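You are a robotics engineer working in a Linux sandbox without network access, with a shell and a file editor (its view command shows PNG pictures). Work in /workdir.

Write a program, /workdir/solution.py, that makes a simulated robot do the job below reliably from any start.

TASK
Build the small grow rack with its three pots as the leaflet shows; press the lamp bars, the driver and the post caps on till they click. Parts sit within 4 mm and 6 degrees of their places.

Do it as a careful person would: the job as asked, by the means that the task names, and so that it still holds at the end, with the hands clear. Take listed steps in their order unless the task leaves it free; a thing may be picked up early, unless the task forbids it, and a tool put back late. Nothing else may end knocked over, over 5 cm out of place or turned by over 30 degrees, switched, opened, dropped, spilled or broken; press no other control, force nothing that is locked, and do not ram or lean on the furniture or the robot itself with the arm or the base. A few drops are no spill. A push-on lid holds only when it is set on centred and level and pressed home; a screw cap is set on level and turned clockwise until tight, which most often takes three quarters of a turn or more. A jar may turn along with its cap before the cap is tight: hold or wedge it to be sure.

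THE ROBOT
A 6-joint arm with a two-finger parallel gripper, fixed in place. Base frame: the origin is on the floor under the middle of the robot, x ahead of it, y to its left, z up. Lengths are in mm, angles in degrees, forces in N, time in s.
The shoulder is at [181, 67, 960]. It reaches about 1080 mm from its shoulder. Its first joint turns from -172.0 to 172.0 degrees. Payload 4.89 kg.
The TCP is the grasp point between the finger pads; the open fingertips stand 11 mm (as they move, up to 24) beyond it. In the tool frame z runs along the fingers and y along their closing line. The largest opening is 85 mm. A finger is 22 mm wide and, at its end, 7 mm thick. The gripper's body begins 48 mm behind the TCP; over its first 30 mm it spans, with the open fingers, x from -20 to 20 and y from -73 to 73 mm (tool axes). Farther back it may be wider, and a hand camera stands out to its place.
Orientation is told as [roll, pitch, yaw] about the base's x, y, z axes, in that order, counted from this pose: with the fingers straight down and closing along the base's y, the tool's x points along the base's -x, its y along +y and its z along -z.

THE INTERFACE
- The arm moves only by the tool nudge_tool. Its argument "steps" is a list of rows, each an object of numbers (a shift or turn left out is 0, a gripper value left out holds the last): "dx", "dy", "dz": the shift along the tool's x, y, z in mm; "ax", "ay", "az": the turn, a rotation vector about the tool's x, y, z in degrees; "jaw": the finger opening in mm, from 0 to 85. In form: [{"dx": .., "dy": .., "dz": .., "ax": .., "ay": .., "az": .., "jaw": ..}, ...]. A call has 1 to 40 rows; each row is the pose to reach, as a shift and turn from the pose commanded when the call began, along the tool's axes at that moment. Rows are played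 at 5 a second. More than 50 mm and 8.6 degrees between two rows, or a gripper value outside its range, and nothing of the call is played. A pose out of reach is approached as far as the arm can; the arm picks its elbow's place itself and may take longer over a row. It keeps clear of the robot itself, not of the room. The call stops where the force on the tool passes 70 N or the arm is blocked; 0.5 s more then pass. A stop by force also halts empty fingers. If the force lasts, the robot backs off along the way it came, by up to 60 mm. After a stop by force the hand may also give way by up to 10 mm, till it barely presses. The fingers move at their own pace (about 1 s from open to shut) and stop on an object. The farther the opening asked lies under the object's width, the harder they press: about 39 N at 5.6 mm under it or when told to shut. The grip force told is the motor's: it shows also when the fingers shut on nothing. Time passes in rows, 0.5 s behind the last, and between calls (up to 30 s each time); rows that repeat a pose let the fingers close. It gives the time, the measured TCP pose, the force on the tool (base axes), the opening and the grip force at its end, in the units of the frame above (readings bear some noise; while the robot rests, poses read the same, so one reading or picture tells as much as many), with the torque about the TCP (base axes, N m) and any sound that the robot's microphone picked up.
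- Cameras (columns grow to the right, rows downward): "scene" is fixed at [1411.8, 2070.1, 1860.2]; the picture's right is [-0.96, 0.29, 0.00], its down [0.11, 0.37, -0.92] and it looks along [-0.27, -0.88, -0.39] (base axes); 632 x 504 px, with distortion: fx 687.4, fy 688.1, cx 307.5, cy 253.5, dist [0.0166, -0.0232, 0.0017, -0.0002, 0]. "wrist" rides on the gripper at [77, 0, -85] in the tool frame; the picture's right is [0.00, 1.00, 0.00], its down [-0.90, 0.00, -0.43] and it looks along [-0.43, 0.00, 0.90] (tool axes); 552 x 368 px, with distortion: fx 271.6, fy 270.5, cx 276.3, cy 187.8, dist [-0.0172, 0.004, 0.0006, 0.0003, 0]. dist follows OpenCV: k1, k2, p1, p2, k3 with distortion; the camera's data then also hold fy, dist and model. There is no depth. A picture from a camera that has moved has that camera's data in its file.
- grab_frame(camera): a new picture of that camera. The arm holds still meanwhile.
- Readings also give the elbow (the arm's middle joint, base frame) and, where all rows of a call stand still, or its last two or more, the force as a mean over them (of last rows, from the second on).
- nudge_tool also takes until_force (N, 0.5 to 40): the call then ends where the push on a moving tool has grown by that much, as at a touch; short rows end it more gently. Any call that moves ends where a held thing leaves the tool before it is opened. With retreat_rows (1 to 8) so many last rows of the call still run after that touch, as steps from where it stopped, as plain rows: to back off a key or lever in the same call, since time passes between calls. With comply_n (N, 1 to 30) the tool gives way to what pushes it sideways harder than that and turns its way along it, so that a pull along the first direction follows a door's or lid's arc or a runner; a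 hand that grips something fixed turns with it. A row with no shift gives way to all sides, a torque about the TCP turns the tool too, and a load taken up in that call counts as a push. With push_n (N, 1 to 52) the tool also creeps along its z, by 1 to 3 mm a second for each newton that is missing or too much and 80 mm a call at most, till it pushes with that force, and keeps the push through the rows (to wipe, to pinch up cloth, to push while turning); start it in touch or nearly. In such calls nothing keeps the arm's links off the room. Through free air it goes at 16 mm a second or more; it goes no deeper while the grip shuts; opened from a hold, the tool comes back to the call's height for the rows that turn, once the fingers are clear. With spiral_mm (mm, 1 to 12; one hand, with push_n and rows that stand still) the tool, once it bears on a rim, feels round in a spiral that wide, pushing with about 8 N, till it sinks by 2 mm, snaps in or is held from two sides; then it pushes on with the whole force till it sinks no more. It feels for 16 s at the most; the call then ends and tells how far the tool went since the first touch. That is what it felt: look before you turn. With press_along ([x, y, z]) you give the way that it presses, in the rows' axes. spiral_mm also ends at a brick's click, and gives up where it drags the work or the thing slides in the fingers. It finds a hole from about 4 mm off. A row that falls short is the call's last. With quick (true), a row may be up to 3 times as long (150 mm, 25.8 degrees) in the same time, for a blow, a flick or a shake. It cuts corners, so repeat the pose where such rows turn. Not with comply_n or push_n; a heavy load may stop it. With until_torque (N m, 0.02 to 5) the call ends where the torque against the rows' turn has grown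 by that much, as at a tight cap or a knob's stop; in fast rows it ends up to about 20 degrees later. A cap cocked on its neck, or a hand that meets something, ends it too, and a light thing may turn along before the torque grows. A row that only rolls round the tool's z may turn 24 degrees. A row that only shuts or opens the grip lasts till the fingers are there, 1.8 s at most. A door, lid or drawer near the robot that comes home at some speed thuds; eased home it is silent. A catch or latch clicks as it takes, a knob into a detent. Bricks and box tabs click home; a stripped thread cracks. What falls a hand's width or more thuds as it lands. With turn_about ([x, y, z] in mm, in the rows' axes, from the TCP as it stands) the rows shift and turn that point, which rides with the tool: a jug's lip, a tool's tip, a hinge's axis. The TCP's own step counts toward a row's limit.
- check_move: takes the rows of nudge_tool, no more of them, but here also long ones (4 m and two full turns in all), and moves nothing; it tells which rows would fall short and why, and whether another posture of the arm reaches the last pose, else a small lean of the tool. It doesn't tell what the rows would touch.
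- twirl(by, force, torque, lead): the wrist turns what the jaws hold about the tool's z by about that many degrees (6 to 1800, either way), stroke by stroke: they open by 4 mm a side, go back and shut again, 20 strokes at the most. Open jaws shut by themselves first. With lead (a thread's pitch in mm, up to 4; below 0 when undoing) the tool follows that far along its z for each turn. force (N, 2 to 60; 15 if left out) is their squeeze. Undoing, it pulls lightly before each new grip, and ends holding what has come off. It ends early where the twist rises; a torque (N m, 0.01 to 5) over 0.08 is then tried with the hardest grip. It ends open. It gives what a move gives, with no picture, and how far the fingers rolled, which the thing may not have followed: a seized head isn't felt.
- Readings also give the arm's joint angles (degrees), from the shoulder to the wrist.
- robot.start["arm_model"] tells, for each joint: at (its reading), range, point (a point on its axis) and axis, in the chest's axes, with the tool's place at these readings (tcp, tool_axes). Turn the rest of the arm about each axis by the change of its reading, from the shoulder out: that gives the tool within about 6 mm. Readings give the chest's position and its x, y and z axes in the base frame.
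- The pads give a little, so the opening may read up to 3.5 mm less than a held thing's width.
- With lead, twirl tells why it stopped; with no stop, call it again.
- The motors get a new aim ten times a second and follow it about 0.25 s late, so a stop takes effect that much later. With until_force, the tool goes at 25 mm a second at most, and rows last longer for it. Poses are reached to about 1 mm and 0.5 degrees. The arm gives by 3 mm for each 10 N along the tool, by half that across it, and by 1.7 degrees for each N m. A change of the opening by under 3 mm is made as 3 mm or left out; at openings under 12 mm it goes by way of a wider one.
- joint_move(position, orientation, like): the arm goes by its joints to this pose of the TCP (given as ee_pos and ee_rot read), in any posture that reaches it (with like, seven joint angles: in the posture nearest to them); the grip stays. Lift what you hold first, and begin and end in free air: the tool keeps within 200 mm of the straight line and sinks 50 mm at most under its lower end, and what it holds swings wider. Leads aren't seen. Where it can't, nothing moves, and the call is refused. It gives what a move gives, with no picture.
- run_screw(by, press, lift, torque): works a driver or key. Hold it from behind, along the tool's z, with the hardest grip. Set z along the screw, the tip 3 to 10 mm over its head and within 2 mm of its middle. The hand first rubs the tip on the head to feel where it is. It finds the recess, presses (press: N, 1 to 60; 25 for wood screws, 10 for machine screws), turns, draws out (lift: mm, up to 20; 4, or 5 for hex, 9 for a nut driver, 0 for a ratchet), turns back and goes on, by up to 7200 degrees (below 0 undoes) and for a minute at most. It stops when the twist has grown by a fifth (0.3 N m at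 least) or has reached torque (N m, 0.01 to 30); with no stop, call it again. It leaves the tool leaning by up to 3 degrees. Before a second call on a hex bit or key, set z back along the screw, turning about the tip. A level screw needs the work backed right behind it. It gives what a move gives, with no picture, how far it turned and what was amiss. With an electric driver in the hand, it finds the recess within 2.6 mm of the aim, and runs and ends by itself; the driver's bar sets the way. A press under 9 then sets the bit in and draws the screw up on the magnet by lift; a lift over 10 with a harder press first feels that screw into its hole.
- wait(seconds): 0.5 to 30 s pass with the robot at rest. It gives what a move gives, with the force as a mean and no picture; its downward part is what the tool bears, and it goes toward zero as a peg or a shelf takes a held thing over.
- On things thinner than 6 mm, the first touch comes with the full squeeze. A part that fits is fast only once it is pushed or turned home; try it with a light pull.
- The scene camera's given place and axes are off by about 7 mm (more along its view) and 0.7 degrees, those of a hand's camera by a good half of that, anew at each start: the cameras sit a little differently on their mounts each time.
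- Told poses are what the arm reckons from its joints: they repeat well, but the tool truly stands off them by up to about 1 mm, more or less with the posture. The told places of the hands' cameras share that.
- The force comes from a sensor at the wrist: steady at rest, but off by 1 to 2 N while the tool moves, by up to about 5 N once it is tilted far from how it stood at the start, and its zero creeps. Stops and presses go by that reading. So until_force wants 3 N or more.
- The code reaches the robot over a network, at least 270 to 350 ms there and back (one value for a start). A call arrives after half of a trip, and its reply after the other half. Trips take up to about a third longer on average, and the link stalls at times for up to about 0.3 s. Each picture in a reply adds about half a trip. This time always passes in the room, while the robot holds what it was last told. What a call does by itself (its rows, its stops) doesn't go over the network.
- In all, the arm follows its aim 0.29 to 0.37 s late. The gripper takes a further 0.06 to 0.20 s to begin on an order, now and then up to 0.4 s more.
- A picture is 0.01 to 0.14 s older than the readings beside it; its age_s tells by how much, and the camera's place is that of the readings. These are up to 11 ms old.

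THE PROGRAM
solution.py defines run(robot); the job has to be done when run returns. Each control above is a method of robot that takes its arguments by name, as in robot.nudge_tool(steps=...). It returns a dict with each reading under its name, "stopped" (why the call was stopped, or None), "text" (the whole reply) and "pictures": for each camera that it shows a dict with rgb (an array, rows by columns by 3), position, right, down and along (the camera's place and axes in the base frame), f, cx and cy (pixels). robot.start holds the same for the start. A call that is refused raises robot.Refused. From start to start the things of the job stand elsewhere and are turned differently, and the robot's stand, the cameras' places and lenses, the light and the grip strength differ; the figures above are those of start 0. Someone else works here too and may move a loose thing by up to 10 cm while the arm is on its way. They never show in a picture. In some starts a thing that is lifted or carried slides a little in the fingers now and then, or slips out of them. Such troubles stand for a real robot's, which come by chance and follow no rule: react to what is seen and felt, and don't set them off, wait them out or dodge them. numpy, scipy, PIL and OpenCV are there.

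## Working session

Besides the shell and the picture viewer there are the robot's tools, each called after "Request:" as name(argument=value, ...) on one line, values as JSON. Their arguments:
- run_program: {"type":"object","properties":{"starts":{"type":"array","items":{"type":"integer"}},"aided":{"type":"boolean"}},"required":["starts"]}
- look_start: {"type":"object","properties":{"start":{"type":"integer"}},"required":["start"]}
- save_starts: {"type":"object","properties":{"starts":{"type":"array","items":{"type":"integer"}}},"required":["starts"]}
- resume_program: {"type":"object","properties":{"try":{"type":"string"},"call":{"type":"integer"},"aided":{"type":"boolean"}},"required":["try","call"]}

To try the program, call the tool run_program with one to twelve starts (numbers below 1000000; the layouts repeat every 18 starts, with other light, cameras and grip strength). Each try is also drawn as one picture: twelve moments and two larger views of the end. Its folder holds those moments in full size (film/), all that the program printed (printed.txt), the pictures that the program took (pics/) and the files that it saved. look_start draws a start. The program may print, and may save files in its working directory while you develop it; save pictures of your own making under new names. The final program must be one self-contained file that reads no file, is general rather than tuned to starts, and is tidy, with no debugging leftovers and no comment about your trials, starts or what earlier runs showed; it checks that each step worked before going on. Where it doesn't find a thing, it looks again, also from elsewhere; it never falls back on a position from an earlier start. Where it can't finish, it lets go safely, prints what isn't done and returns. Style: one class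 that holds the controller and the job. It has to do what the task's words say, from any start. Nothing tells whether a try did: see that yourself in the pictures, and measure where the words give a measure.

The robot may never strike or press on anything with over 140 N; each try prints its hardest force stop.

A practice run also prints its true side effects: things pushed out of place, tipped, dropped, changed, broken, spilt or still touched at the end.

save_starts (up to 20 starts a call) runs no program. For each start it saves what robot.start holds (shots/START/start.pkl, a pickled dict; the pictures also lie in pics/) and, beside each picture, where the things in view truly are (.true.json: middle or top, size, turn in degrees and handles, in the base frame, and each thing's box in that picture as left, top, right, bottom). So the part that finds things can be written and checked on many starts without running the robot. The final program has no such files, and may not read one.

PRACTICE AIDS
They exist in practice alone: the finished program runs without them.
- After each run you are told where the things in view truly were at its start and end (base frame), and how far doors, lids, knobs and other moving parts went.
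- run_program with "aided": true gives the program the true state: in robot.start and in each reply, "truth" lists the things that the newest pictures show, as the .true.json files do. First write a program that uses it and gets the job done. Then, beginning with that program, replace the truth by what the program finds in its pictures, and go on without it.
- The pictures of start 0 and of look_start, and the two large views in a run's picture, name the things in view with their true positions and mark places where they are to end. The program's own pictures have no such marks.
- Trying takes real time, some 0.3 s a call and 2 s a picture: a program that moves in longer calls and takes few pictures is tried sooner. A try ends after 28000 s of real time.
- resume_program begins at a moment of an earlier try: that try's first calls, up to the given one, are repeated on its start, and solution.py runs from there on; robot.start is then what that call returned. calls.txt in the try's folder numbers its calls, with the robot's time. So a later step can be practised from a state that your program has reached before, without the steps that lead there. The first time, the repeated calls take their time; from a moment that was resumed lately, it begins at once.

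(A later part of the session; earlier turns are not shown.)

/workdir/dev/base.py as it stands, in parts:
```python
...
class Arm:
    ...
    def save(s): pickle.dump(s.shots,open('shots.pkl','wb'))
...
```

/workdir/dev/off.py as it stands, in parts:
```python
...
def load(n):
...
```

Request:
run_program(starts=[166,167,168,169,170,171,172,173,174,175,176,177])

```text
start 166: the program ran to its end; ended at 1230 s after 520 calls; force stops 0; side effects: none; picture: runs/061_start166/film.png
truly, at the start (base frame, mm): drip tray middle [464.0, -673.0, 758.0], turned 105.0 degrees; kale pot middle [587.0, -608.0, 780.0], turned -138.0 degrees; shiso pot middle [436.0, -470.0, 780.0], turned 40.0 degrees; radish pot middle [538.0, -547.0, 780.0], turned 106.0 degrees; chrome post middle [817.0, -131.0, 835.0], turned -135.0 degrees; tapered collar middle [482.0, -395.0, 758.0], turned -135.0 degrees; chrome post middle [863.0, -177.0, 835.0], turned -135.0 degrees; tapered collar middle [538.0, -433.0, 758.0], turned 55.0 degrees; chrome post middle [909.0, -223.0, 835.0], turned -135.0 degrees; tapered collar middle [567.0, -479.0, 758.0], turned -135.0 degrees; chrome post middle [955.0, -269.0, 835.0], turned -135.0 degrees; tapered collar middle [610.0, -522.0, 758.0], turned -135.0 degrees; lamp frame middle [1022.0, -22.0, 760.0], turned 134.0 degrees; lamp bar middle [665.0, -283.0, 763.0], turned -135.0 degrees; lamp bar middle [626.0, -244.0, 763.0], turned -135.0 degrees; clip-on driver middle [658.0, -573.0, 762.0], turned -45.0 degrees
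truly, at the end (base frame, mm): drip tray middle [757.0, -376.0, 782.0], turned -135.0 degrees; kale pot middle [809.0, -324.0, 808.0], turned -135.0 degrees; shiso pot middle [758.0, -376.0, 808.0], turned -45.0 degrees; radish pot middle [706.0, -429.0, 808.0], turned 45.0 degrees; chrome post middle [809.0, -235.0, 841.0], turned -135.0 degrees; tapered collar middle [808.0, -235.0, 901.0], turned -135.0 degrees; chrome post middle [618.0, -427.0, 841.0], turned -135.0 degrees; chrome post middle [896.0, -323.0, 841.0], turned -135.0 degrees; tapered collar middle [618.0, -427.0, 901.0], turned -120.0 degrees; chrome post middle [705.0, -514.0, 841.0], turned -135.0 degrees; lamp frame middle [757.0, -375.0, 906.0], turned 45.0 degrees; lamp bar middle [782.0, -400.0, 920.0], turned 45.0 degrees; lamp bar middle [731.0, -349.0, 920.0], turned 45.0 degrees; clip-on driver middle [757.0, -375.0, 926.0], turned -135.0 degrees; post cap middle [705.0, -514.0, 926.0], turned -110.0 degrees; post cap middle [896.0, -323.0, 926.0], turned 94.0 degrees
The rack is built.

start 167: the program ran to its end; ended at 1348 s after 538 calls; force stops 0; side effects: none; picture: runs/061_start167/film.png
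truly, at the start (base frame, mm): drip tray middle [340.0, -549.0, 756.0], turned -21.0 degrees; kale pot middle [532.0, -487.0, 780.0], turned 178.0 degrees; shiso pot middle [389.0, -339.0, 780.0], turned -135.0 degrees; radish pot middle [453.0, -403.0, 780.0], turned -132.0 degrees; chrome post middle [746.0, 11.0, 835.0], turned -135.0 degrees; tapered collar middle [412.0, -253.0, 758.0], turned -135.0 degrees; chrome post middle [792.0, -35.0, 835.0], turned -135.0 degrees; tapered collar middle [454.0, -296.0, 758.0], turned -135.0 degrees; chrome post middle [838.0, -81.0, 835.0], turned -135.0 degrees; tapered collar middle [496.0, -338.0, 758.0], turned -135.0 degrees; chrome post middle [884.0, -127.0, 835.0], turned -135.0 degrees; tapered collar middle [524.0, -375.0, 758.0], turned -70.0 degrees; lamp frame middle [908.0, 98.0, 760.0], turned 47.0 degrees; lamp bar middle [594.0, -141.0, 763.0], turned -135.0 degrees; lamp bar middle [444.0, -114.0, 750.0], turned 46.0 degrees; clip-on driver middle [587.0, -431.0, 762.0], turned -45.0 degrees
truly, at the end (base frame, mm): drip tray middle [685.0, -234.0, 782.0], turned 45.0 degrees; kale pot middle [735.0, -182.0, 808.0], turned 136.0 degrees; shiso pot middle [683.0, -234.0, 808.0], turned 135.0 degrees; radish pot middle [633.0, -286.0, 808.0], turned 135.0 degrees; chrome post middle [737.0, -94.0, 841.0], turned -135.0 degrees; tapered collar middle [738.0, -94.0, 901.0], turned -135.0 degrees; chrome post middle [547.0, -285.0, 841.0], turned -135.0 degrees; chrome post middle [825.0, -182.0, 841.0], turned -135.0 degrees; tapered collar middle [546.0, -285.0, 901.0], turned -121.0 degrees; chrome post middle [634.0, -373.0, 841.0], turned -135.0 degrees; lamp frame middle [686.0, -233.0, 906.0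], turned -135.0 degrees; lamp bar middle [711.0, -259.0, 920.0], turned -135.0 degrees; lamp bar middle [660.0, -208.0, 920.0], turned -135.0 degrees; clip-on driver middle [686.0, -233.0, 926.0], turned -135.0 degrees; post cap middle [825.0, -182.0, 926.0], turned -139.0 degrees; post cap middle [547.0, -285.0, 926.0], turned -136.0 degrees
The rack is built.

start 168: the program ran to its end; ended at 1473 s after 568 calls; force stops 0; side effects: none; picture: runs/061_start168/film.png
truly, at the start (base frame, mm): drip tray middle [263.0, -628.0, 758.0], turned -47.0 degrees; kale pot middle [376.0, -600.0, 780.0], turned -151.0 degrees; shiso pot middle [248.0, -397.0, 780.0], turned -65.0 degrees; radish pot middle [327.0, -472.0, 780.0], turned -41.0 degrees; chrome post middle [640.0, -96.0, 835.0], turned -135.0 degrees; tapered collar middle [311.0, -325.0, 758.0], turned -27.0 degrees; chrome post middle [686.0, -142.0, 835.0], turned -135.0 degrees; tapered collar middle [187.0, -433.0, 758.0], turned -152.0 degrees; chrome post middle [732.0, -188.0, 835.0], turned -135.0 degrees; tapered collar middle [357.0, -531.0, 758.0], turned 29.0 degrees; chrome post middle [778.0, -234.0, 835.0], turned -135.0 degrees; lamp frame middle [816.0, 22.0, 760.0], turned -74.0 degrees; lamp bar middle [488.0, -248.0, 763.0], turned -135.0 degrees; lamp bar middle [454.0, -116.0, 750.0], turned -136.0 degrees; clip-on driver middle [481.0, -538.0, 762.0], turned -45.0 degrees; post cap middle [366.0, -355.0, 756.0], turned -25.0 degrees
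truly, at the end (base frame, mm): drip tray middle [579.0, -341.0, 782.0], turned 45.0 degrees; kale pot middle [631.0, -289.0, 808.0], turned -135.0 degrees; shiso pot middle [579.0, -343.0, 808.0], turned 45.0 degrees; radish pot middle [528.0, -393.0, 808.0], turned 135.0 degrees; chrome post middle [632.0, -201.0, 841.0], turned -135.0 degrees; tapered collar middle [441.0, -391.0, 901.0], turned -26.0 degrees; chrome post middle [441.0, -391.0, 841.0], turned -136.0 degrees; tapered collar middle [632.0, -201.0, 901.0], turned -151.0 degrees; chrome post middle [719.0, -288.0, 841.0], turned -135.0 degrees; chrome post middle [528.0, -479.0, 841.0], turned -135.0 degrees; tapered collar middle [719.0, -288.0, 901.0], turned -135.0 degrees; lamp frame middle [580.0, -340.0, 906.0], turned 45.0 degrees; lamp bar middle [605.0, -365.0, 920.0], turned 45.0 degrees; lamp bar middle [554.0, -314.0, 920.0], turned -135.0 degrees; clip-on driver middle [580.0, -340.0, 926.0], turned -135.0 degrees; post cap middle [441.0, -391.0, 926.0], turned -26.0 degrees
Trying again: the radish pot isn't where it was seen.
The rack is built.

start 169: the program ran to its end; ended at 1320 s after 542 calls; force stops 0; side effects: none; picture: runs/061_start169/film.png
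truly, at the start (base frame, mm): drip tray middle [373.0, -700.0, 757.0], turned 52.0 degrees; kale pot middle [544.0, -610.0, 780.0], turned -129.0 degrees; shiso pot middle [389.0, -481.0, 780.0], turned -135.0 degrees; radish pot middle [453.0, -544.0, 780.0], turned -132.0 degrees; chrome post middle [746.0, -131.0, 835.0], turned -135.0 degrees; tapered collar middle [286.0, -559.0, 758.0], turned 37.0 degrees; chrome post middle [792.0, -177.0, 835.0], turned -135.0 degrees; tapered collar middle [348.0, -574.0, 758.0], turned -171.0 degrees; chrome post middle [838.0, -223.0, 835.0], turned -135.0 degrees; tapered collar middle [496.0, -479.0, 758.0], turned -135.0 degrees; chrome post middle [884.0, -269.0, 835.0], turned -135.0 degrees; tapered collar middle [524.0, -518.0, 758.0], turned 81.0 degrees; lamp frame middle [929.0, -30.0, 760.0], turned 151.0 degrees; lamp bar middle [594.0, -283.0, 763.0], turned -135.0 degrees; lamp bar middle [555.0, -244.0, 763.0], turned -135.0 degrees; clip-on driver middle [587.0, -573.0, 762.0], turned -45.0 degrees
truly, at the end (base frame, mm): drip tray middle [687.0, -374.0, 782.0], turned -135.0 degrees; kale pot middle [740.0, -323.0, 808.0], turned -45.0 degrees; shiso pot middle [687.0, -373.0, 808.0], turned 135.0 degrees; radish pot middle [636.0, -427.0, 808.0], turned 135.0 degrees; chrome post middle [738.0, -235.0, 841.0], turned -136.0 degrees; tapered collar middle [738.0, -235.0, 901.0], turned 32.0 degrees; chrome post middle [547.0, -426.0, 841.0], turned -135.0 degrees; chrome post middle [825.0, -323.0, 841.0], turned -135.0 degrees; tapered collar middle [547.0, -426.0, 901.0], turned -121.0 degrees; chrome post middle [634.0, -514.0, 841.0], turned -135.0 degrees; lamp frame middle [686.0, -374.0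, 906.0], turned -135.0 degrees; lamp bar middle [711.0, -400.0, 920.0], turned 45.0 degrees; lamp bar middle [660.0, -349.0, 920.0], turned -135.0 degrees; clip-on driver middle [686.0, -374.0, 926.0], turned -135.0 degrees; post cap middle [738.0, -235.0, 926.0], turned 160.0 degrees; post cap middle [825.0, -323.0, 926.0], turned -166.0 degrees
The rack is built.

start 170: the program ran to its end; ended at 1396 s after 556 calls; force stops 0; side effects: none; picture: runs/061_start170/film.png
truly, at the start (base frame, mm): drip tray middle [363.0, -626.0, 756.0], turned -44.0 degrees; kale pot middle [534.0, -559.0, 780.0], turned 118.0 degrees; shiso pot middle [333.0, -363.0, 780.0], turned -82.0 degrees; radish pot middle [424.0, -436.0, 780.0], turned 33.0 degrees; chrome post middle [746.0, -60.0, 835.0], turned -135.0 degrees; tapered collar middle [412.0, -324.0, 758.0], turned -135.0 degrees; chrome post middle [792.0, -106.0, 835.0], turned -135.0 degrees; tapered collar middle [454.0, -366.0, 758.0], turned -135.0 degrees; chrome post middle [838.0, -152.0, 835.0], turned -135.0 degrees; tapered collar middle [496.0, -409.0, 758.0], turned -135.0 degrees; chrome post middle [884.0, -198.0, 835.0], turned -135.0 degrees; tapered collar middle [539.0, -451.0, 758.0], turned -135.0 degrees; lamp frame middle [889.0, -33.0, 760.0], turned 141.0 degrees; lamp bar middle [594.0, -212.0, 763.0], turned -135.0 degrees; lamp bar middle [555.0, -173.0, 763.0], turned -135.0 degrees; clip-on driver middle [591.0, -485.0, 762.0], turned -155.0 degrees
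truly, at the end (base frame, mm): drip tray middle [686.0, -304.0, 782.0], turned 45.0 degrees; kale pot middle [738.0, -252.0, 808.0], turned 135.0 degrees; shiso pot middle [685.0, -304.0, 808.0], turned 44.0 degrees; radish pot middle [633.0, -355.0, 808.0], turned 135.0 degrees; chrome post middle [737.0, -165.0, 841.0], turned -135.0 degrees; tapered collar middle [737.0, -165.0, 901.0], turned -133.0 degrees; chrome post middle [546.0, -356.0, 841.0], turned -135.0 degrees; chrome post middle [825.0, -253.0, 841.0], turned -135.0 degrees; tapered collar middle [546.0, -356.0, 901.0], turned -121.0 degrees; chrome post middle [634.0, -443.0, 841.0], turned -142.0 degrees; lamp frame middle [686.0, -304.0, 906.0], turned 45.0 degrees; lamp bar middle [711.0, -329.0, 920.0], turned 45.0 degrees; lamp bar middle [660.0, -278.0, 920.0], turned -135.0 degrees; clip-on driver middle [686.0, -304.0, 926.0], turned -135.0 degrees; post cap middle [634.0, -443.0, 926.0], turned -136.0 degrees; post cap middle [737.0, -166.0, 926.0], turned -164.0 degrees
Trying again: stopped in row 5: the held thing left the tool.
The rack is built.

start 171: the program ran to its end; ended at 1236 s after 523 calls; force stops 0; side effects: none; picture: runs/061_start171/film.png
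truly, at the start (base frame, mm): drip tray middle [476.0, -610.0, 758.0], turned -21.0 degrees; kale pot middle [638.0, -581.0, 780.0], turned -63.0 degrees; shiso pot middle [461.0, -397.0, 780.0], turned 23.0 degrees; radish pot middle [557.0, -491.0, 780.0], turned -112.0 degrees; chrome post middle [852.0, -96.0, 835.0], turned -135.0 degrees; tapered collar middle [493.0, -323.0, 758.0], turned -120.0 degrees; chrome post middle [898.0, -142.0, 835.0], turned -135.0 degrees; tapered collar middle [525.0, -366.0, 758.0], turned 92.0 degrees; chrome post middle [944.0, -188.0, 835.0], turned -135.0 degrees; tapered collar middle [602.0, -444.0, 758.0], turned -135.0 degrees; chrome post middle [990.0, -234.0, 835.0], turned -135.0 degrees; tapered collar middle [645.0, -487.0, 758.0], turned -135.0 degrees; lamp frame middle [1010.0, 3.0, 760.0], turned 114.0 degrees; lamp bar middle [700.0, -248.0, 763.0], turned -135.0 degrees; lamp bar middle [630.0, -231.0, 763.0], turned 35.0 degrees; clip-on driver middle [693.0, -538.0, 762.0], turned -45.0 degrees
truly, at the end (base frame, mm): drip tray middle [792.0, -339.0, 782.0], turned 45.0 degrees; kale pot middle [843.0, -287.0, 808.0], turned -45.0 degrees; shiso pot middle [790.0, -339.0, 808.0], turned -45.0 degrees; radish pot middle [739.0, -390.0, 808.0], turned 135.0 degrees; chrome post middle [843.0, -201.0, 841.0], turned -134.0 degrees; tapered collar middle [843.0, -201.0, 901.0], turned -121.0 degrees; chrome post middle [652.0, -391.0, 841.0], turned -135.0 degrees; chrome post middle [931.0, -288.0, 841.0], turned -135.0 degrees; tapered collar middle [652.0, -391.0, 901.0], turned -108.0 degrees; chrome post middle [740.0, -479.0, 841.0], turned -165.0 degrees; lamp frame middle [792.0, -339.0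, 906.0], turned 45.0 degrees; lamp bar middle [817.0, -365.0, 920.0], turned -135.0 degrees; lamp bar middle [766.0, -314.0, 920.0], turned -135.0 degrees; clip-on driver middle [792.0, -339.0, 926.0], turned -135.0 degrees; post cap middle [740.0, -479.0, 926.0], turned -106.0 degrees; post cap middle [931.0, -288.0, 926.0], turned 163.0 degrees
The rack is built.

start 172: the program ran to its end; ended at 1390 s after 542 calls; force stops 0; side effects: none; picture: runs/061_start172/film.png
truly, at the start (base frame, mm): drip tray middle [447.0, -611.0, 758.0], turned 0.0 degrees; kale pot middle [587.0, -537.0, 780.0], turned -138.0 degrees; shiso pot middle [460.0, -410.0, 780.0], turned -135.0 degrees; radish pot middle [524.0, -452.0, 780.0], turned -150.0 degrees; chrome post middle [817.0, -60.0, 835.0], turned -135.0 degrees; tapered collar middle [457.0, -304.0, 758.0], turned -144.0 degrees; chrome post middle [863.0, -106.0, 835.0], turned -135.0 degrees; tapered collar middle [525.0, -366.0, 758.0], turned -135.0 degrees; chrome post middle [909.0, -152.0, 835.0], turned -135.0 degrees; tapered collar middle [361.0, -429.0, 758.0], turned 158.0 degrees; chrome post middle [955.0, -198.0, 835.0], turned -135.0 degrees; tapered collar middle [587.0, -412.0, 758.0], turned -47.0 degrees; lamp frame middle [1029.0, -1.0, 760.0], turned -153.0 degrees; lamp bar middle [665.0, -212.0, 763.0], turned -135.0 degrees; lamp bar middle [725.0, -71.0, 760.0], turned 52.0 degrees; clip-on driver middle [665.0, -515.0, 762.0], turned -41.0 degrees
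truly, at the end (base frame, mm): drip tray middle [756.0, -305.0, 782.0], turned 45.0 degrees; kale pot middle [808.0, -253.0, 808.0], turned -135.0 degrees; shiso pot middle [755.0, -306.0, 808.0], turned -45.0 degrees; radish pot middle [703.0, -356.0, 808.0], turned -46.0 degrees; chrome post middle [808.0, -165.0, 841.0], turned -135.0 degrees; tapered collar middle [617.0, -356.0, 901.0], turned -145.0 degrees; chrome post middle [617.0, -356.0, 841.0], turned -135.0 degrees; chrome post middle [896.0, -252.0, 841.0], turned -135.0 degrees; tapered collar middle [808.0, -165.0, 901.0], turned 156.0 degrees; chrome post middle [705.0, -443.0, 841.0], turned -135.0 degrees; lamp frame middle [757.0, -304.0, 906.0], turned 45.0 degrees; lamp bar middle [782.0, -329.0, 920.0], turned -135.0 degrees; lamp bar middle [731.0, -278.0, 920.0], turned -135.0 degrees; clip-on driver middle [757.0, -304.0, 926.0], turned -135.0 degrees; post cap middle [895.0, -252.0, 926.0], turned 89.0 degrees; post cap middle [617.0, -356.0, 926.0], turned -61.0 degrees
Trying again: the collar isn't where it was seen.
The rack is built.

start 173: the program ran to its end; ended at 1545 s after 611 calls; force stops 0; side effects: none; picture: runs/061_start173/film.png
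truly, at the start (base frame, mm): drip tray middle [448.0, -652.0, 756.0], turned 111.0 degrees; kale pot middle [622.0, -573.0, 780.0], turned -138.0 degrees; shiso pot middle [495.0, -445.0, 780.0], turned -135.0 degrees; radish pot middle [546.0, -506.0, 780.0], turned -89.0 degrees; chrome post middle [852.0, -95.0, 835.0], turned -135.0 degrees; tapered collar middle [489.0, -349.0, 758.0], turned -77.0 degrees; chrome post middle [898.0, -141.0, 835.0], turned -135.0 degrees; tapered collar middle [582.0, -368.0, 758.0], turned 27.0 degrees; chrome post middle [944.0, -187.0, 835.0], turned -135.0 degrees; tapered collar middle [602.0, -444.0, 758.0], turned -135.0 degrees; chrome post middle [990.0, -233.0, 835.0], turned -135.0 degrees; tapered collar middle [645.0, -486.0, 758.0], turned -135.0 degrees; lamp frame middle [1059.0, -4.0, 760.0], turned -118.0 degrees; lamp bar middle [700.0, -247.0, 763.0], turned -135.0 degrees; lamp bar middle [634.0, -157.0, 748.0], turned 44.0 degrees; clip-on driver middle [693.0, -537.0, 762.0], turned -45.0 degrees
truly, at the end (base frame, mm): drip tray middle [793.0, -338.0, 782.0], turned -135.0 degrees; kale pot middle [844.0, -286.0, 808.0], turned -135.0 degrees; shiso pot middle [793.0, -338.0, 808.0], turned -45.0 degrees; radish pot middle [741.0, -390.0, 808.0], turned 45.0 degrees; chrome post middle [844.0, -200.0, 841.0], turned -135.0 degrees; tapered collar middle [844.0, -200.0, 901.0], turned -78.0 degrees; chrome post middle [653.0, -391.0, 841.0], turned -131.0 degrees; chrome post middle [931.0, -288.0, 841.0], turned -135.0 degrees; tapered collar middle [653.0, -391.0, 901.0], turned -117.0 degrees; chrome post middle [740.0, -479.0, 841.0], turned -168.0 degrees; lamp frame middle [792.0, -339.0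, 906.0], turned 45.0 degrees; lamp bar middle [817.0, -365.0, 920.0], turned -135.0 degrees; lamp bar middle [766.0, -314.0, 920.0], turned -135.0 degrees; clip-on driver middle [792.0, -339.0, 926.0], turned -135.0 degrees; post cap middle [653.0, -391.0, 926.0], turned 82.0 degrees; post cap middle [931.0, -287.0, 926.0], turned -151.0 degrees
Trying again: stopped in row 7: the held thing left the tool.
Trying again: the kale pot isn't where it was seen.
The rack is built.

start 174: the program ran to its end; ended at 1238 s after 518 calls; force stops 0; side effects: none; picture: runs/061_start174/film.png
truly, at the start (base frame, mm): drip tray middle [382.0, -403.0, 758.0], turned -45.0 degrees; kale pot middle [535.0, -421.0, 780.0], turned 88.0 degrees; shiso pot middle [358.0, -222.0, 780.0], turned -46.0 degrees; radish pot middle [453.0, -332.0, 780.0], turned -132.0 degrees; chrome post middle [746.0, 81.0, 835.0], turned -135.0 degrees; tapered collar middle [390.0, -168.0, 758.0], turned 124.0 degrees; chrome post middle [792.0, 35.0, 835.0], turned -135.0 degrees; tapered collar middle [454.0, -225.0, 758.0], turned -135.0 degrees; chrome post middle [838.0, -11.0, 835.0], turned -135.0 degrees; tapered collar middle [496.0, -267.0, 758.0], turned -135.0 degrees; chrome post middle [884.0, -57.0, 835.0], turned -135.0 degrees; tapered collar middle [539.0, -322.0, 758.0], turned -64.0 degrees; lamp frame middle [906.0, 187.0, 760.0], turned 157.0 degrees; lamp bar middle [594.0, -71.0, 763.0], turned -135.0 degrees; lamp bar middle [555.0, -32.0, 763.0], turned -135.0 degrees; clip-on driver middle [587.0, -361.0, 762.0], turned -45.0 degrees
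truly, at the end (base frame, mm): drip tray middle [685.0, -164.0, 782.0], turned 45.0 degrees; kale pot middle [735.0, -112.0, 808.0], turned 45.0 degrees; shiso pot middle [684.0, -165.0, 808.0], turned 45.0 degrees; radish pot middle [633.0, -215.0, 808.0], turned -45.0 degrees; chrome post middle [738.0, -24.0, 841.0], turned -135.0 degrees; tapered collar middle [738.0, -23.0, 901.0], turned 123.0 degrees; chrome post middle [547.0, -214.0, 841.0], turned -135.0 degrees; chrome post middle [825.0, -111.0, 841.0], turned -135.0 degrees; tapered collar middle [546.0, -214.0, 901.0], turned -120.0 degrees; chrome post middle [634.0, -302.0, 841.0], turned -136.0 degrees; lamp frame middle [686.0, -162.0, 906.0], turned -135.0 degrees; lamp bar middle [711.0, -188.0, 920.0], turned -135.0 degrees; lamp bar middle [660.0, -137.0, 920.0], turned -135.0 degrees; clip-on driver middle [686.0, -162.0, 926.0], turned -135.0 degrees; post cap middle [634.0, -302.0, 926.0], turned -176.0 degrees; post cap middle [825.0, -111.0, 926.0], turned 132.0 degrees
The rack is built.

start 175: the program ran to its end; ended at 1248 s after 511 calls; force stops 0; side effects: none; picture: runs/061_start175/film.png
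truly, at the start (base frame, mm): drip tray middle [346.0, -580.0, 758.0], turned -45.0 degrees; kale pot middle [481.0, -573.0, 780.0], turned -138.0 degrees; shiso pot middle [353.0, -446.0, 780.0], turned -135.0 degrees; radish pot middle [417.0, -509.0, 780.0], turned -132.0 degrees; chrome post middle [711.0, -96.0, 835.0], turned -135.0 degrees; tapered collar middle [365.0, -342.0, 758.0], turned -124.0 degrees; chrome post middle [757.0, -142.0, 835.0], turned -135.0 degrees; tapered collar middle [464.0, -370.0, 758.0], turned -35.0 degrees; chrome post middle [803.0, -188.0, 835.0], turned -135.0 degrees; tapered collar middle [461.0, -444.0, 758.0], turned -135.0 degrees; chrome post middle [848.0, -234.0, 835.0], turned -135.0 degrees; tapered collar middle [503.0, -487.0, 758.0], turned -135.0 degrees; lamp frame middle [909.0, -52.0, 760.0], turned 148.0 degrees; lamp bar middle [559.0, -248.0, 763.0], turned -135.0 degrees; lamp bar middle [520.0, -209.0, 763.0], turned -135.0 degrees; clip-on driver middle [551.0, -538.0, 762.0], turned -45.0 degrees
truly, at the end (base frame, mm): drip tray middle [649.0, -340.0, 782.0], turned 45.0 degrees; kale pot middle [700.0, -288.0, 808.0], turned -134.0 degrees; shiso pot middle [650.0, -340.0, 808.0], turned 135.0 degrees; radish pot middle [598.0, -393.0, 808.0], turned 135.0 degrees; chrome post middle [702.0, -201.0, 841.0], turned -135.0 degrees; tapered collar middle [702.0, -200.0, 901.0], turned -123.0 degrees; chrome post middle [511.0, -391.0, 841.0], turned -135.0 degrees; tapered collar middle [511.0, -391.0, 901.0], turned -49.0 degrees; chrome post middle [790.0, -288.0, 841.0], turned -135.0 degrees; chrome post middle [599.0, -479.0, 841.0], turned -135.0 degrees; lamp frame middle [651.0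, -339.0, 906.0], turned 45.0 degrees; lamp bar middle [676.0, -365.0, 920.0], turned 45.0 degrees; lamp bar middle [625.0, -314.0, 920.0], turned 45.0 degrees; clip-on driver middle [651.0, -339.0, 926.0], turned -135.0 degrees; post cap middle [511.0, -391.0, 926.0], turned 144.0 degrees; post cap middle [702.0, -201.0, 926.0], turned -85.0 degrees
The rack is built.

start 176: the program ran to its end; ended at 1613 s after 649 calls; force stops 0; side effects: none; picture: runs/061_start176/film.png
truly, at the start (base frame, mm): drip tray middle [371.0, -638.0, 757.0], turned -114.0 degrees; kale pot middle [516.0, -538.0, 780.0], turned -138.0 degrees; shiso pot middle [378.0, -436.0, 780.0], turned 112.0 degrees; radish pot middle [472.0, -474.0, 780.0], turned -26.0 degrees; chrome post middle [746.0, -60.0, 835.0], turned -135.0 degrees; tapered collar middle [299.0, -384.0, 758.0], turned -15.0 degrees; chrome post middle [792.0, -106.0, 835.0], turned -135.0 degrees; tapered collar middle [454.0, -366.0, 758.0], turned -135.0 degrees; chrome post middle [838.0, -152.0, 835.0], turned -135.0 degrees; tapered collar middle [495.0, -396.0, 758.0], turned 58.0 degrees; chrome post middle [884.0, -198.0, 835.0], turned -135.0 degrees; tapered collar middle [539.0, -451.0, 758.0], turned -135.0 degrees; lamp frame middle [928.0, 62.0, 760.0], turned 51.0 degrees; lamp bar middle [594.0, -212.0, 763.0], turned -135.0 degrees; lamp bar middle [572.0, -182.0, 763.0], turned -135.0 degrees; clip-on driver middle [587.0, -502.0, 762.0], turned -45.0 degrees
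truly, at the end (base frame, mm): drip tray middle [687.0, -305.0, 782.0], turned 45.0 degrees; kale pot middle [738.0, -253.0, 808.0], turned -135.0 degrees; shiso pot middle [686.0, -305.0, 808.0], turned -135.0 degrees; radish pot middle [634.0, -356.0, 808.0], turned 45.0 degrees; chrome post middle [737.0, -165.0, 841.0], turned -135.0 degrees; tapered collar middle [737.0, -165.0, 901.0], turned -15.0 degrees; chrome post middle [547.0, -356.0, 841.0], turned -135.0 degrees; chrome post middle [825.0, -253.0, 841.0], turned -135.0 degrees; tapered collar middle [546.0, -356.0, 901.0], turned 28.0 degrees; chrome post middle [634.0, -444.0, 841.0], turned -136.0 degrees; lamp frame middle [686.0, -304.0, 906.0], turned -135.0 degrees; lamp bar middle [711.0, -329.0, 920.0], turned 45.0 degrees; lamp bar middle [660.0, -278.0, 920.0], turned -135.0 degrees; clip-on driver middle [686.0, -304.0, 926.0], turned -135.0 degrees; post cap middle [547.0, -356.0, 926.0], turned 110.0 degrees; post cap middle [737.0, -166.0, 926.0], turned -133.0 degrees
The rack is built.

start 177: the program ran to its end; ended at 1382 s after 569 calls; force stops 0; side effects: none; picture: runs/061_start177/film.png
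truly, at the start (base frame, mm): drip tray middle [331.0, -659.0, 757.0], turned -98.0 degrees; kale pot middle [481.0, -573.0, 780.0], turned -138.0 degrees; shiso pot middle [313.0, -383.0, 780.0], turned 61.0 degrees; radish pot middle [417.0, -509.0, 780.0], turned -132.0 degrees; chrome post middle [711.0, -95.0, 835.0], turned -135.0 degrees; tapered collar middle [363.0, -299.0, 756.0], turned -34.0 degrees; chrome post middle [757.0, -141.0, 835.0], turned -135.0 degrees; tapered collar middle [414.0, -359.0, 758.0], turned 79.0 degrees; chrome post middle [803.0, -187.0, 835.0], turned -135.0 degrees; tapered collar middle [370.0, -433.0, 758.0], turned -9.0 degrees; chrome post middle [849.0, -233.0, 835.0], turned -135.0 degrees; tapered collar middle [327.0, -468.0, 758.0], turned 178.0 degrees; lamp frame middle [882.0, -22.0, 760.0], turned 162.0 degrees; lamp bar middle [546.0, -252.0, 763.0], turned 51.0 degrees; lamp bar middle [520.0, -209.0, 763.0], turned -135.0 degrees; clip-on driver middle [483.0, -459.0, 762.0], turned -76.0 degrees
truly, at the end (base frame, mm): drip tray middle [650.0, -340.0, 782.0], turned 45.0 degrees; kale pot middle [701.0, -288.0, 808.0], turned -135.0 degrees; shiso pot middle [649.0, -341.0, 808.0], turned -45.0 degrees; radish pot middle [598.0, -393.0, 808.0], turned 135.0 degrees; chrome post middle [702.0, -201.0, 841.0], turned -135.0 degrees; chrome post middle [511.0, -391.0, 841.0], turned -135.0 degrees; chrome post middle [790.0, -288.0, 841.0], turned -135.0 degrees; tapered collar middle [511.0, -392.0, 901.0], turned -8.0 degrees; chrome post middle [599.0, -479.0, 841.0], turned -136.0 degrees; tapered collar middle [702.0, -200.0, 901.0], turned 178.0 degrees; lamp frame middle [650.0, -339.0, 906.0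], turned -135.0 degrees; lamp bar middle [676.0, -365.0, 920.0], turned -135.0 degrees; lamp bar middle [625.0, -314.0, 920.0], turned -135.0 degrees; clip-on driver middle [650.0, -339.0, 926.0], turned -135.0 degrees; post cap middle [790.0, -288.0, 926.0], turned 39.0 degrees; post cap middle [511.0, -391.0, 926.0], turned 117.0 degrees
Trying again: stopped in row 4: the held thing left the tool.
The rack is built.
```

```bash
cd /workdir; for d in runs/06[01]_start*; do echo -n "${d#runs/06?_start}: "; grep -h "^CHECK \(tray\|kale\|shiso\|radish\)" $d/log.txt | sed 's/ pot//; s/[][|]/ /g' | awk '{n=($2=="kale")?-74:($2=="radish")?74:0; printf "%s g(%.1f %.1f) s(%.1f %.1f) ", substr($2,1,1), $3-n,$4,$9-n,$10} END{print ""}'; done; sed -n '/^===== tray/,/^===== shiso/p' runs/061_start174/log.txt | cut -c1-170
```

```text
154: t g(0.0 0.0) s(-0.6 -0.4) k g(-0.6 -0.4) s(-0.6 -0.6) s g(-0.6 -0.4) s(-1.9 -0.7) r g(-0.6 -0.3) s(-1.6 -0.9) 
155: t g(0.0 0.0) s(0.8 -0.2) k g(0.8 0.1) s(1.0 0.8) s g(0.8 -0.2) s(0.7 -0.5) r g(0.8 -0.4) s(0.8 -0.5) 
156: t g(0.0 0.0) s(-0.7 0.3) k g(-0.6 0.2) s(-1.0 0.3) s g(-0.6 0.3) s(-1.8 0.4) r g(-0.6 0.4) s(-2.3 0.6) 
157: t g(0.0 0.0) s(-0.7 0.2) k g(-0.7 0.6) s(-0.8 1.8) s g(-0.7 0.2) s(-1.1 1.2) r g(-0.7 -0.3) s(-0.6 0.4) 
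158: t g(0.0 0.0) s(-0.7 -1.3) k g(-0.7 -1.6) s(0.0 -1.0) s g(-0.7 -1.3) s(-0.3 -1.3) r g(-0.7 -0.9) s(-0.4 -1.1) 
159: t g(0.0 0.0) s(-0.5 -0.5) k g(-0.5 -0.8) s(-0.3 -0.7) s g(-0.5 -0.5) s(-0.9 -1.2) r g(-0.5 -0.2) s(-1.1 0.0) 
160: t g(0.0 0.0) s(-0.3 -0.4) k g(-0.3 -0.5) s(-0.4 -0.6) s g(-0.3 -0.4) s(-0.3 -0.6) r g(-0.3 -0.2) s(-0.6 -0.3) 
161: t g(0.0 0.0) s(-0.8 0.1) k g(-0.8 -0.1) s(-0.7 0.2) s g(-0.8 0.1) s(-1.4 0.5) r g(-0.8 0.3) s(-1.2 0.3) 
162: t g(0.0 0.0) s(-0.2 -0.2) k g(-0.2 -0.3) s(-0.3 0.4) s g(-0.2 -0.2) s(-2.1 0.5) r g(-0.2 -0.0) s(-0.4 0.6) 
163: t g(0.0 0.0) s(-0.3 -0.1) k g(-0.3 -0.5) s(-0.5 -0.3) s g(-0.3 -0.1) s(-1.0 -0.3) r g(-0.3 0.3) s(-1.0 0.3) 
164: t g(0.0 0.0) s(-1.0 -0.1) k g(-1.0 -0.8) s(-0.7 -0.5) s g(-1.0 -0.1) s(-1.4 -0.3) r g(-1.0 0.5) s(-1.8 -0.0) 
165: t g(0.0 0.0) s(-0.2 0.6) k g(-0.2 0.3) s(-0.3 0.3) s g(-0.2 0.6) s(-1.0 0.7) r g(-0.2 0.8) s(-1.3 0.8) 
166: t g(0.0 0.0) s(0.7 0.7) k g(0.7 0.5) s(1.5 1.2) s g(0.7 0.7) s(0.3 1.9) r g(0.7 1.0) s(-0.1 2.3) 
167: t g(0.0 0.0) s(-0.2 -0.9) k g(-0.2 -1.0) s(0.6 -1.0) s g(-0.2 -0.9) s(-0.2 -1.7) r g(-0.2 -0.8) s(0.9 -0.6) 
168: t g(0.0 0.0) s(0.7 0.4) k g(0.7 0.5) s(0.1 0.8) s g(0.7 0.4) s(1.0 1.7) r g(0.7 0.2) s(0.7 0.3) 
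169: t g(0.0 0.0) s(-1.1 0.8) k g(-1.1 0.7) s(-1.0 2.1) s g(-1.1 0.8) s(-2.4 0.1) r g(-1.1 0.9) s(-1.9 1.2) 
170: t g(0.0 0.0) s(-0.0 -0.5) k g(0.0 -0.5) s(0.4 -0.0) s g(-0.0 -0.5) s(-0.3 -0.3) r g(0.0 -0.6) s(-0.6 -0.7) 
171: t g(0.0 0.0) s(-0.9 -0.8) k g(-0.9 -1.0) s(-0.5 -1.0) s g(-0.9 -0.8) s(0.1 -1.7) r g(-0.9 -0.6) s(-0.8 -1.4) 
172: t g(0.0 0.0) s(0.2 -1.1) k g(0.2 -0.9) s(0.7 -0.3) s g(0.2 -1.1) s(1.1 -0.3) r g(0.2 -1.3) s(0.4 -1.5) 
173: t g(0.0 0.0) s(-1.0 0.3) k g(-1.0 0.5) s(-0.7 -1.7) s g(-1.0 0.3) s(-2.1 -0.0) r g(-1.0 0.0) s(-2.0 0.3) 
174: t g(0.0 0.0) s(0.7 -0.7) k g(0.7 -0.6) s(0.9 -1.0) s g(0.7 -0.7) s(1.1 0.0) r g(0.7 -0.8) s(0.7 -0.8) 
175: t g(0.0 0.0) s(1.2 -0.4) k g(1.2 -0.5) s(1.3 -0.9) s g(1.2 -0.4) s(-1.1 0.4) r g(1.2 -0.4) s(0.8 0.7) 
176: t g(0.0 0.0) s(-0.2 0.3) k g(-0.2 0.3) s(0.1 0.3) s g(-0.2 0.3) s(-0.5 0.2) r g(-0.2 0.3) s(-0.7 -0.4) 
177: t g(0.0 0.0) s(0.7 -0.4) k g(0.7 -0.7) s(1.2 -0.3) s g(0.7 -0.4) s(1.8 -0.0) r g(0.7 -0.1) s(0.8 0.1) 
===== tray [0.0 0.0 24.0|0.0 0.0 0.0]
  #36 t86.0 n19  [354.4 -66.5 140.6|0.2 -4.7 35.2] w 85.1 g 0.1 F [-0.6  0.7  0.3]
  #37 pic
  #38 t90.8 n17  [414.8 -67.7 140.9|-0.2 -4.6 145.0] w 85.1 g 0.0 F [-0.1 -0.6  0.4]
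  #39 pic
  #40 t94.2 n10  [372.4 -14.3 107.8|-0.0 25.4 109.9] w 85.1 g 0.1 F [-0.4 -0.6 -0.8]
  #41 pic
candidates [384.7 -45.8 -0.6|0.0 -0.1 90.0] 0.92 [384.7 -45.8 -0.5|-0.0 -0.1 90.0] 0.91
ORIENT [384.7 -45.8 -0.5|-0.0 -0.0 90.0] 0.93 0.0 0.93
INSPECT tray [384.7 -45.8 -0.5|-0.0 -0.0 90.0]
PLAN 1.09 [-0.0 -41.0 30.1|180.0 0.0 180.0] [384.7 -45.8 -0.5|-0.0 -0.0 90.0] [0.0 0.0 24.0|0.0 0.0 180.0] 18.5 18.5
  #42 t97.9 n2  [372.5 -14.3 107.8|-0.0 25.3 109.9] w 18.2 g 0.1 F [-0.5 -0.6 -0.9]
  #43 t101.2 n11  [425.5 -45.7 53.8|0.1 -0.0 89.9] w 18.2 g 0.0 F [ 0.1 -0.1  0.3]
  #44 pic
HOVER tray [384.7 -45.8 -0.5|-0.0 -0.0 90.0] [384.8 -45.8 -0.4|0.0 -0.0 90.0] 0.97
  #45 t104.0 n7 {'until_force': 6} [425.4 -46.0 29.1|0.1 -0.0 89.9] w 18.2 g 0.0 F [ 0.3 -0.1  0.5]
  #46 t105.9 n2  [425.4 -46.0 29.1|0.0 -0.0 89.9] w 2.7 g 33.2 F [ 0.3 -0.1  0.5]
  #47 t107.7 n4  [425.1 -46.0 49.1|0.0 -0.0 89.9] w 2.7 g 32.9 F [-0.1 -0.1 -1.1]
  #48 pic
GRIP tray [ 0.02 -0.21  0.49] [-0.47  0.13 -0.19] [0.99 0.95 0.29 0.3  0.76 0.23 0.23]
  #49 t114.7 n25  [-0.1 41.1 85.5|-0.3 0.1 179.8] w 2.7 g 32.3 F [-0.8 -0.6 -0.7]
  #50 pic
GRIP tray [ 0.04 -0.24  0.57] [-0.4   0.21 -0.18] [0.97 0.96 0.5  0.34 0.81 0.23 0.24]
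  #51 t116.8 n3  [0.3 40.7 66.3|-0.2 -0.4 179.8] w 2.7 g 32.9 F [-0.2 -0.4 -1.4]
  #52 t120.3 n13 {'until_force': 6} [0.4 40.9 53.4|-0.2 -0.1 179.8] w 2.7 g 32.8 F [-1.3 -0.6  0.4] stopped in row 13: FORCE; 
DOWN tray [-0.0 -0.3 -0.9|0.2 0.1 -0.0]
  #53 t122.0 n2  [0.4 40.9 53.4|-0.2 -0.1 179.8] w 18.6 g 0.1 F [-0.9 -0.4 -0.3]
  #54 t123.8 n4  [0.8 40.2 76.8|-0.3 -0.2 179.8] w 18.6 g 0.1 F [-0.2 -0.6 -0.2]
  #55 t129.5 n23  [-30.1 -20.7 165.1|0.2 -4.5 35.2] w 18.6 g 0.0 F [0.  0.3 0.4]
  #56 t131.6 n2  [-30.1 -20.6 165.0|0.2 -4.5 35.2] w 84.7 g 0.1 F [-0.1  0.3  0.3]
  #57 pic
  #58 t136.5 n17  [29.7 -21.5 164.9|-0.0 -4.6 145.0] w 84.7 g 0.1 F [-0.2 -1.1 -0. ]
  #59 pic
BASE [0.1 0.0 0.0|0.0 0.0 -0.0] 0.95
CHECK tray [0.0 0.0 24.0|0.0 0.0 180.0] [0.7 -0.7 24.3|-0.0 -0.0 179.9] 0.95 [0.7 -0.1 23.2|-2.1 0.1 179.9] 0.97
===== kale pot [-73.3 -0.6 28.3|0.0 0.0 -0.1]
  #60 t141.1 n15  [288.4 74.6 90.3|0.0 -4.5 50.0] w 84.7 g 0.1 F [-0.4 -0.1  0.4]
  #61 pic
  #62 t146.0 n17  [289.5 73.6 90.7|-0.0 -4.7 129.9] w 84.7 g 0.1 F [-0.8 -0.3  0.9]
  #63 pic
  #64 t149.4 n9  [262.5 96.7 101.5|-0.1 25.4 139.7] w 84.7 g 0.1 F [-0.1  1.1 -0.5]
  #65 pic
candidates [289.7 77.5 0.5|1.6 -2.5 42.5] 0.63 [289.1 80.2 1.3|4.8 1.5 43.6] 0.34 [283.8 80.8 -0.0|-0.0 -0.1 43.7] 0.3
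ORIENT [289.7 78.6 1.1|2.7 -3.6 42.5] 0.67 0.0 0.66
INSPECT kale pot [289.7 78.6 1.1|2.7 -3.6 42.5]
PLAN 0.53 [-0.0 0.0 42.4|180.0 0.0 180.0] [289.7 78.6 1.1|-3.6 -2.7 132.7] [-73.3 -0.6 28.3|0.0 -0.0 89.9] 68 68
  #66 t152.1 n2  [262.6 96.7 101.4|-0.1 25.4 139.7] w 68.0 g 0.0 F [ 0.   1.1 -0.6]
  #67 t155.2 n10  [288.3 70.8 97.2|-3.5 -2.8 132.8] w 68.0 g 0.0 F [-0.1 -0.4  0.2]
  #68 pic
HOVER kale pot [289.7 78.6 1.1|-3.6 -2.7 132.7] [290.1 78.3 1.1|-3.6 -2.7 131.9] 0.73
  #69 t159.4 n14 {'until_force': 6} [288.7 75.3 43.4|-3.5 -2.8 132.8] w 68.0 g 0.0 F [-0.1 -0.4  0.3]
  #70 t161.3 n2  [288.7 75.4 43.8|-3.5 -2.8 132.8] w 51.7 g 37.5 F [ 0.2 -0.4  2.6]
  #71 t163.1 n4  [288.9 75.3 63.1|-3.6 -2.8 132.8] w 51.7 g 37.3 F [ 0.1 -0.4 -0.3]
  #72 pic
GRIP kale pot [0.79 0.19 2.85] [-0.64  2.09  0.54] [ 0.64  0.6   0.14  0.5   0.76  0.38  0.1  -0.04]
  #73 t168.8 n20  [-73.6 -1.0 118.6|-0.5 -2.1 90.6] w 51.7 g 37.4 F [-0.1  0.5 -0.3]
  #74 pic
GRIP kale pot [0.94 0.38 2.81] [-0.72  2.31  0.67] [0.65 0.85 0.11 0.45 0.78 0.42 0.13 0.06]
  #75 t170.8 n3  [-73.7 -1.2 100.3|-0.6 -2.1 90.6] w 51.7 g 37.2 F [-0.8 -0.4 -0.4]
  #76 t175.3 n22 {'until_force': 6} [-73.9 -0.4 79.0|-0.4 -2.4 90.6] w 51.7 g 37.1 F [-0.2 -0.2  1.1] stopped in row 18: FORCE; 
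DOWN kale pot [0.8 0.6 5.0|0.3 -0.1 0.0]
  #77 t177.5 n8 {'until_force': 14} [-73.7 -1.2 78.7|-0.3 -2.7 90.6] w 51.7 g 37.0 F [-0.7 -0.1  1.2] stopped in row 7: FORCE; 
DOWN2 kale pot [0.2 0.5 4.7|0.4 -0.4 0.0]
  #78 t179.4 n4  [-73.9 -0.9 101.5|-1.0 -2.3 90.7] w 51.7 g 37.2 F [ 0.2 -0.2 -1. ]
  #79 pic
GRIP kale pot [1.   0.44 2.75] [-0.81  2.36  0.77] [ 0.62  0.8   0.07  0.46  0.71  0.38  0.09  0.06 -0.02  0.47]
  #80 t181.2 n2  [-73.5 -0.9 100.1|-1.0 -2.4 90.7] w 51.7 g 36.8 F [-0.2 -0.1 -0.5]
  #81 t186.5 n22 {'until_force': 6} [-73.4 -1.2 72.8|-1.2 -2.6 90.7] w 51.7 g 37.1 F [0.  0.3 1.2] stopped in row 22: FORCE; 
DOWN kale pot [0.1 -0.5 -1.1|-0.4 -0.2 -0.0]
  #82 t188.3 n2  [-73.3 -1.2 72.9|-0.7 -2.5 90.6] w 68.0 g 0.1 F [0.  0.1 0.1]
  #83 t190.8 n8  [-74.2 -2.6 126.9|-0.7 -2.5 90.6] w 68.0 g 0.1 F [-0.2 -0.5  0.4]
  #84 t193.6 n9  [-86.6 -10.0 144.2|-0.1 -4.5 34.7] w 68.0 g 0.0 F [-0.7  0.4  0.2]
  #85 t195.4 n2  [-86.6 -10.0 144.1|-0.1 -4.5 34.8] w 85.1 g 0.0 F [-0.6  0.4  0.3]
  #86 pic
  #87 t200.2 n17  [-60.8 -10.3 144.2|0.1 -4.6 145.1] w 85.1 g 0.0 F [-0.8 -0.3  0.1]
  #88 pic
BASE [-0.1 0.2 0.0|0.0 -0.0 0.0] 0.96
CHECK kale pot [-73.3 -0.6 28.3|0.0 -0.0 89.9] [-73.1 -1.0 27.2|0.0 -0.0 90.2] 0.61 [-73.0 1.8 27.1|-0.1 -3.5 90.1] 0.68
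===== shiso pot [0.7 -0.7 28.3|0.0 0.0 -0.1]
```

```bash
cd /workdir; cat > dev/potstats.py <<'E'
import numpy as np,sys
D='''142 617 -304 669 -252 617 -304 565 -356
143 650 -338 701 -286 649 -337 597 -389
144 792 -340 844 -287 792 -339 740 -391
145 687 -233 738 -181 686 -233 635 -285
146 615 -374 666 -322 615 -374 563 -425
147 687 -234 739 -182 686 -234 635 -285
148 757 -374 809 -323 756 -373 704 -425
149 685 -234 737 -183 684 -235 632 -286
150 580 -339 632 -287 579 -340 527 -390
151 687 -375 739 -323 687 -374 634 -426
152 687 -303 738 -251 687 -302 634 -354
153 793 -341 845 -289 793 -341 741 -392
154 758 -303 809 -251 757 -302 705 -355
155 791 -341 843 -290 790 -341 739 -392
156 688 -163 739 -110 688 -162 636 -214
157 651 -340 704 -289 651 -341 599 -392
158 685 -304 737 -252 685 -304 633 -355
159 650 -338 701 -286 650 -338 599 -391
160 615 -304 667 -252 614 -304 563 -356
161 652 -339 703 -287 651 -339 599 -391
162 792 -340 844 -289 792 -340 740 -392
163 686 -233 738 -181 686 -232 635 -285
164 616 -373 667 -321 616 -374 564 -426
165 687 -234 738 -181 687 -233 635 -285
166 757 -376 809 -324 758 -376 706 -429
167 685 -234 735 -182 683 -234 633 -286
168 579 -341 631 -289 579 -343 528 -393
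169 687 -374 740 -323 687 -373 636 -427
170 686 -304 738 -252 685 -304 633 -355
171 792 -339 843 -287 790 -339 739 -390
172 756 -305 808 -253 755 -306 703 -356
173 793 -338 844 -286 793 -338 741 -390
174 685 -164 735 -112 684 -165 633 -215
175 649 -340 700 -288 650 -340 598 -393
176 687 -305 738 -253 686 -305 634 -356
177 650 -340 701 -288 649 -341 598 -393'''
if len(sys.argv)>1: D=open(sys.argv[1]).read().strip()
A=np.array([l.split() for l in D.split('\n')],float); P=A[:,1:].reshape(-1,4,2)
g=35.355; c0=np.array([685.95,-303.95])
C=c0+np.round((P[:,0]-c0)/g)*g
R=np.array([[-1,-1],[1,-1]])/2**.5
Q=(P-C[:,None])@R.T
print('mean',Q.mean(0).round(2).tolist(),'sd',Q.std(0).round(2).tolist())
rel=Q[:,1:]-Q[:,:1]; print('rel mean',rel.mean(0).round(2).tolist(),'sd',rel.std(0).round(2).tolist())
for sp in (73,74):
    N=np.array([[0,0],[-sp,0],[0,0],[sp,0]])
    print(sp,'to base',np.sort(np.linalg.norm(Q-N,axis=2).max(1))[-5:].round(1),'to tray',np.sort(np.linalg.norm(rel-N[1:],axis=2).max(1))[-5:].round(1))
np.save('tmp/potq.npy',np.c_[A[:,0],Q.reshape(len(A),-1)])
E
python3 dev/potstats.py; python3 - <<'E'
import numpy as np,glob,re
T={int(r[0]):r[1:].reshape(4,2) for r in np.load('/workdir/tmp/potq.npy')}
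rows=[]
for d in sorted(glob.glob('/workdir/runs/06[01]_start*')):
    s=int(d.split('start')[-1]); L={}
    for l in open(d+'/log.txt'):
        m=re.match(r'(CHECK|DOWN2?) (tray|kale|shiso|radish)',l)
        if m:
            v=[list(map(float,x.split())) for x in re.findall(r'\[([^|\]]*)\|',l)]
            L[m[1][:4],m[2]]=v
    rows.append([[*T[s][k],*L['CHEC',n][0][:2],*L['CHEC',n][1][:2],*L['CHEC',n][2][:2],*L['DOWN',n][0][:2]] for k,n in enumerate(('tray','kale','shiso','radish'))])
R=np.array(rows)
for k,n in enumerate(('tray','kale','shiso','radish')):
    t,g,s,o,dn=(R[:,k,i:i+2] for i in range(0,10,2))
    print(n,'truth-goal',(t-g).mean(0).round(2),(t-g).std(0).round(2),'truth-seated',(t-s).mean(0).round(2),(t-s).std(0).round(2),'truth-goal-down',(t-g-dn).std(0).round(2), (t-g+dn).std(0).round(2))
print('corr tray truth with tray seated',np.polyfit(R[:,0,4],R[:,0,0],1).round(2),np.polyfit(R[:,0,5],R[:,0,1],1).round(2))
E
```

```text
mean [[-0.02, 0.28], [-73.17, 0.01], [0.29, -0.07], [73.4, -0.07]] sd [[1.03, 0.78], [1.14, 1.08], [1.5, 1.05], [0.98, 1.1]]
rel mean [[-73.15, -0.27], [0.31, -0.35], [73.42, -0.35]] sd [[0.45, 0.71], [0.77, 0.68], [0.46, 0.91]]
73 to base [2.8 2.9 3.  3.1 3.8] to tray [1.5 1.7 2.  2.  2. ]
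74 to base [3.1 3.3 3.5 3.7 3.8] to tray [1.5 2.  2.  2.3 2.3]
tray truth-goal [0.13 0.25] [1.12 0.72] truth-seated [0.31 0.43] [0.67 0.6 ] truth-goal-down [1.21 0.9 ] [1.14 0.68]
kale truth-goal [1.21 0.2 ] [0.84 0.79] truth-seated [ 1.03 -0.  ] [0.8 0.5] truth-goal-down [0.88 0.73] [0.93 0.93]
shiso truth-goal [0.69 0.17] [1.26 0.79] truth-seated [1.08 0.04] [0.87 0.38] truth-goal-down [1.3  1.12] [1.26 0.78]
radish truth-goal [-0.24  0.26] [0.61 0.64] truth-seated [0.14 0.18] [0.21 0.38] truth-goal-down [0.66 0.62] [0.8  0.81]
corr tray truth with tray seated [1.43 0.39] [0.76 0.39]
```

```bash
cd /workdir; ls shots | head -3; ls shots/0 shots/0/pics start0/pics; python3 -c "
import json,glob
f=sorted(glob.glob('shots/0/pics/*true.json'))[0]; d=json.load(open(f)); print(type(d)); 
L=d if isinstance(d,list) else d.get('things',d)
for x in L[:3]: print(x)
print(sorted({k for x in L for k in x}))
print([x.get('name') for x in L])"; ls runs/061_start174/pics | sed -n 1,400p | awk 'NR%2==0' | sed -n 8,34p | tr '\n' ' '
```

```text
0
1
10
shots/0:
pics
start.pkl

shots/0/pics:
000_scene.json
000_scene.png
000_scene.true.json
000_wrist.json
000_wrist.png
000_wrist.true.json

start0/pics:
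000_scene.json
000_scene.png
000_wrist.json
000_wrist.png
<class 'dict'>
{'name': 'drip tray', 'centre': [437.0, -655.0, 756.0], 'size': [225.0, 85.0, 20.0], 'yaw': -125.0, 'tilt': 3, 'foot_top_z': [740.0, 772.0], 'box': [331, 222, 361, 242]}
{'name': 'kale pot', 'centre': [622.0, -573.0, 780.0], 'size': [52.0, 52.0, 64.0], 'yaw': -138.0, 'tilt': 0, 'foot_top_z': [748.0, 812.0], 'box': [304, 229, 320, 248]}
{'name': 'shiso pot', 'centre': [495.0, -445.0, 780.0], 'size': [52.0, 52.0, 64.0], 'yaw': -135.0, 'tilt': 0, 'foot_top_z': [748.0, 812.0], 'box': [342, 235, 358, 254]}
['box', 'centre', 'foot_top_z', 'name', 'size', 'tilt', 'yaw']
['drip tray', 'kale pot', 'shiso pot', 'radish pot', 'chrome post', 'tapered collar', 'chrome post', 'tapered collar', 'chrome post', 'tapered collar', 'chrome post', 'tapered collar', 'lamp frame', 'lamp bar', 'lamp bar', 'clip-on driver']
014_wrist.png 017_wrist.png 019_wrist.png 022_wrist.png 031_wrist.png 034_wrist.png 036_wrist.png 039_wrist.png 041_wrist.png 044_wrist.png 047_wrist.png 049_wrist.png 052_wrist.png 056_wrist.png 061_wrist.png 064_wrist.png 073_wrist.png 076_wrist.png 078_wrist.png 081_wrist.png 083_wrist.png 087_wrist.png 091_wrist.png 094_wrist.png 100_wrist.png 108_wrist.png 111_wrist.png 
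```

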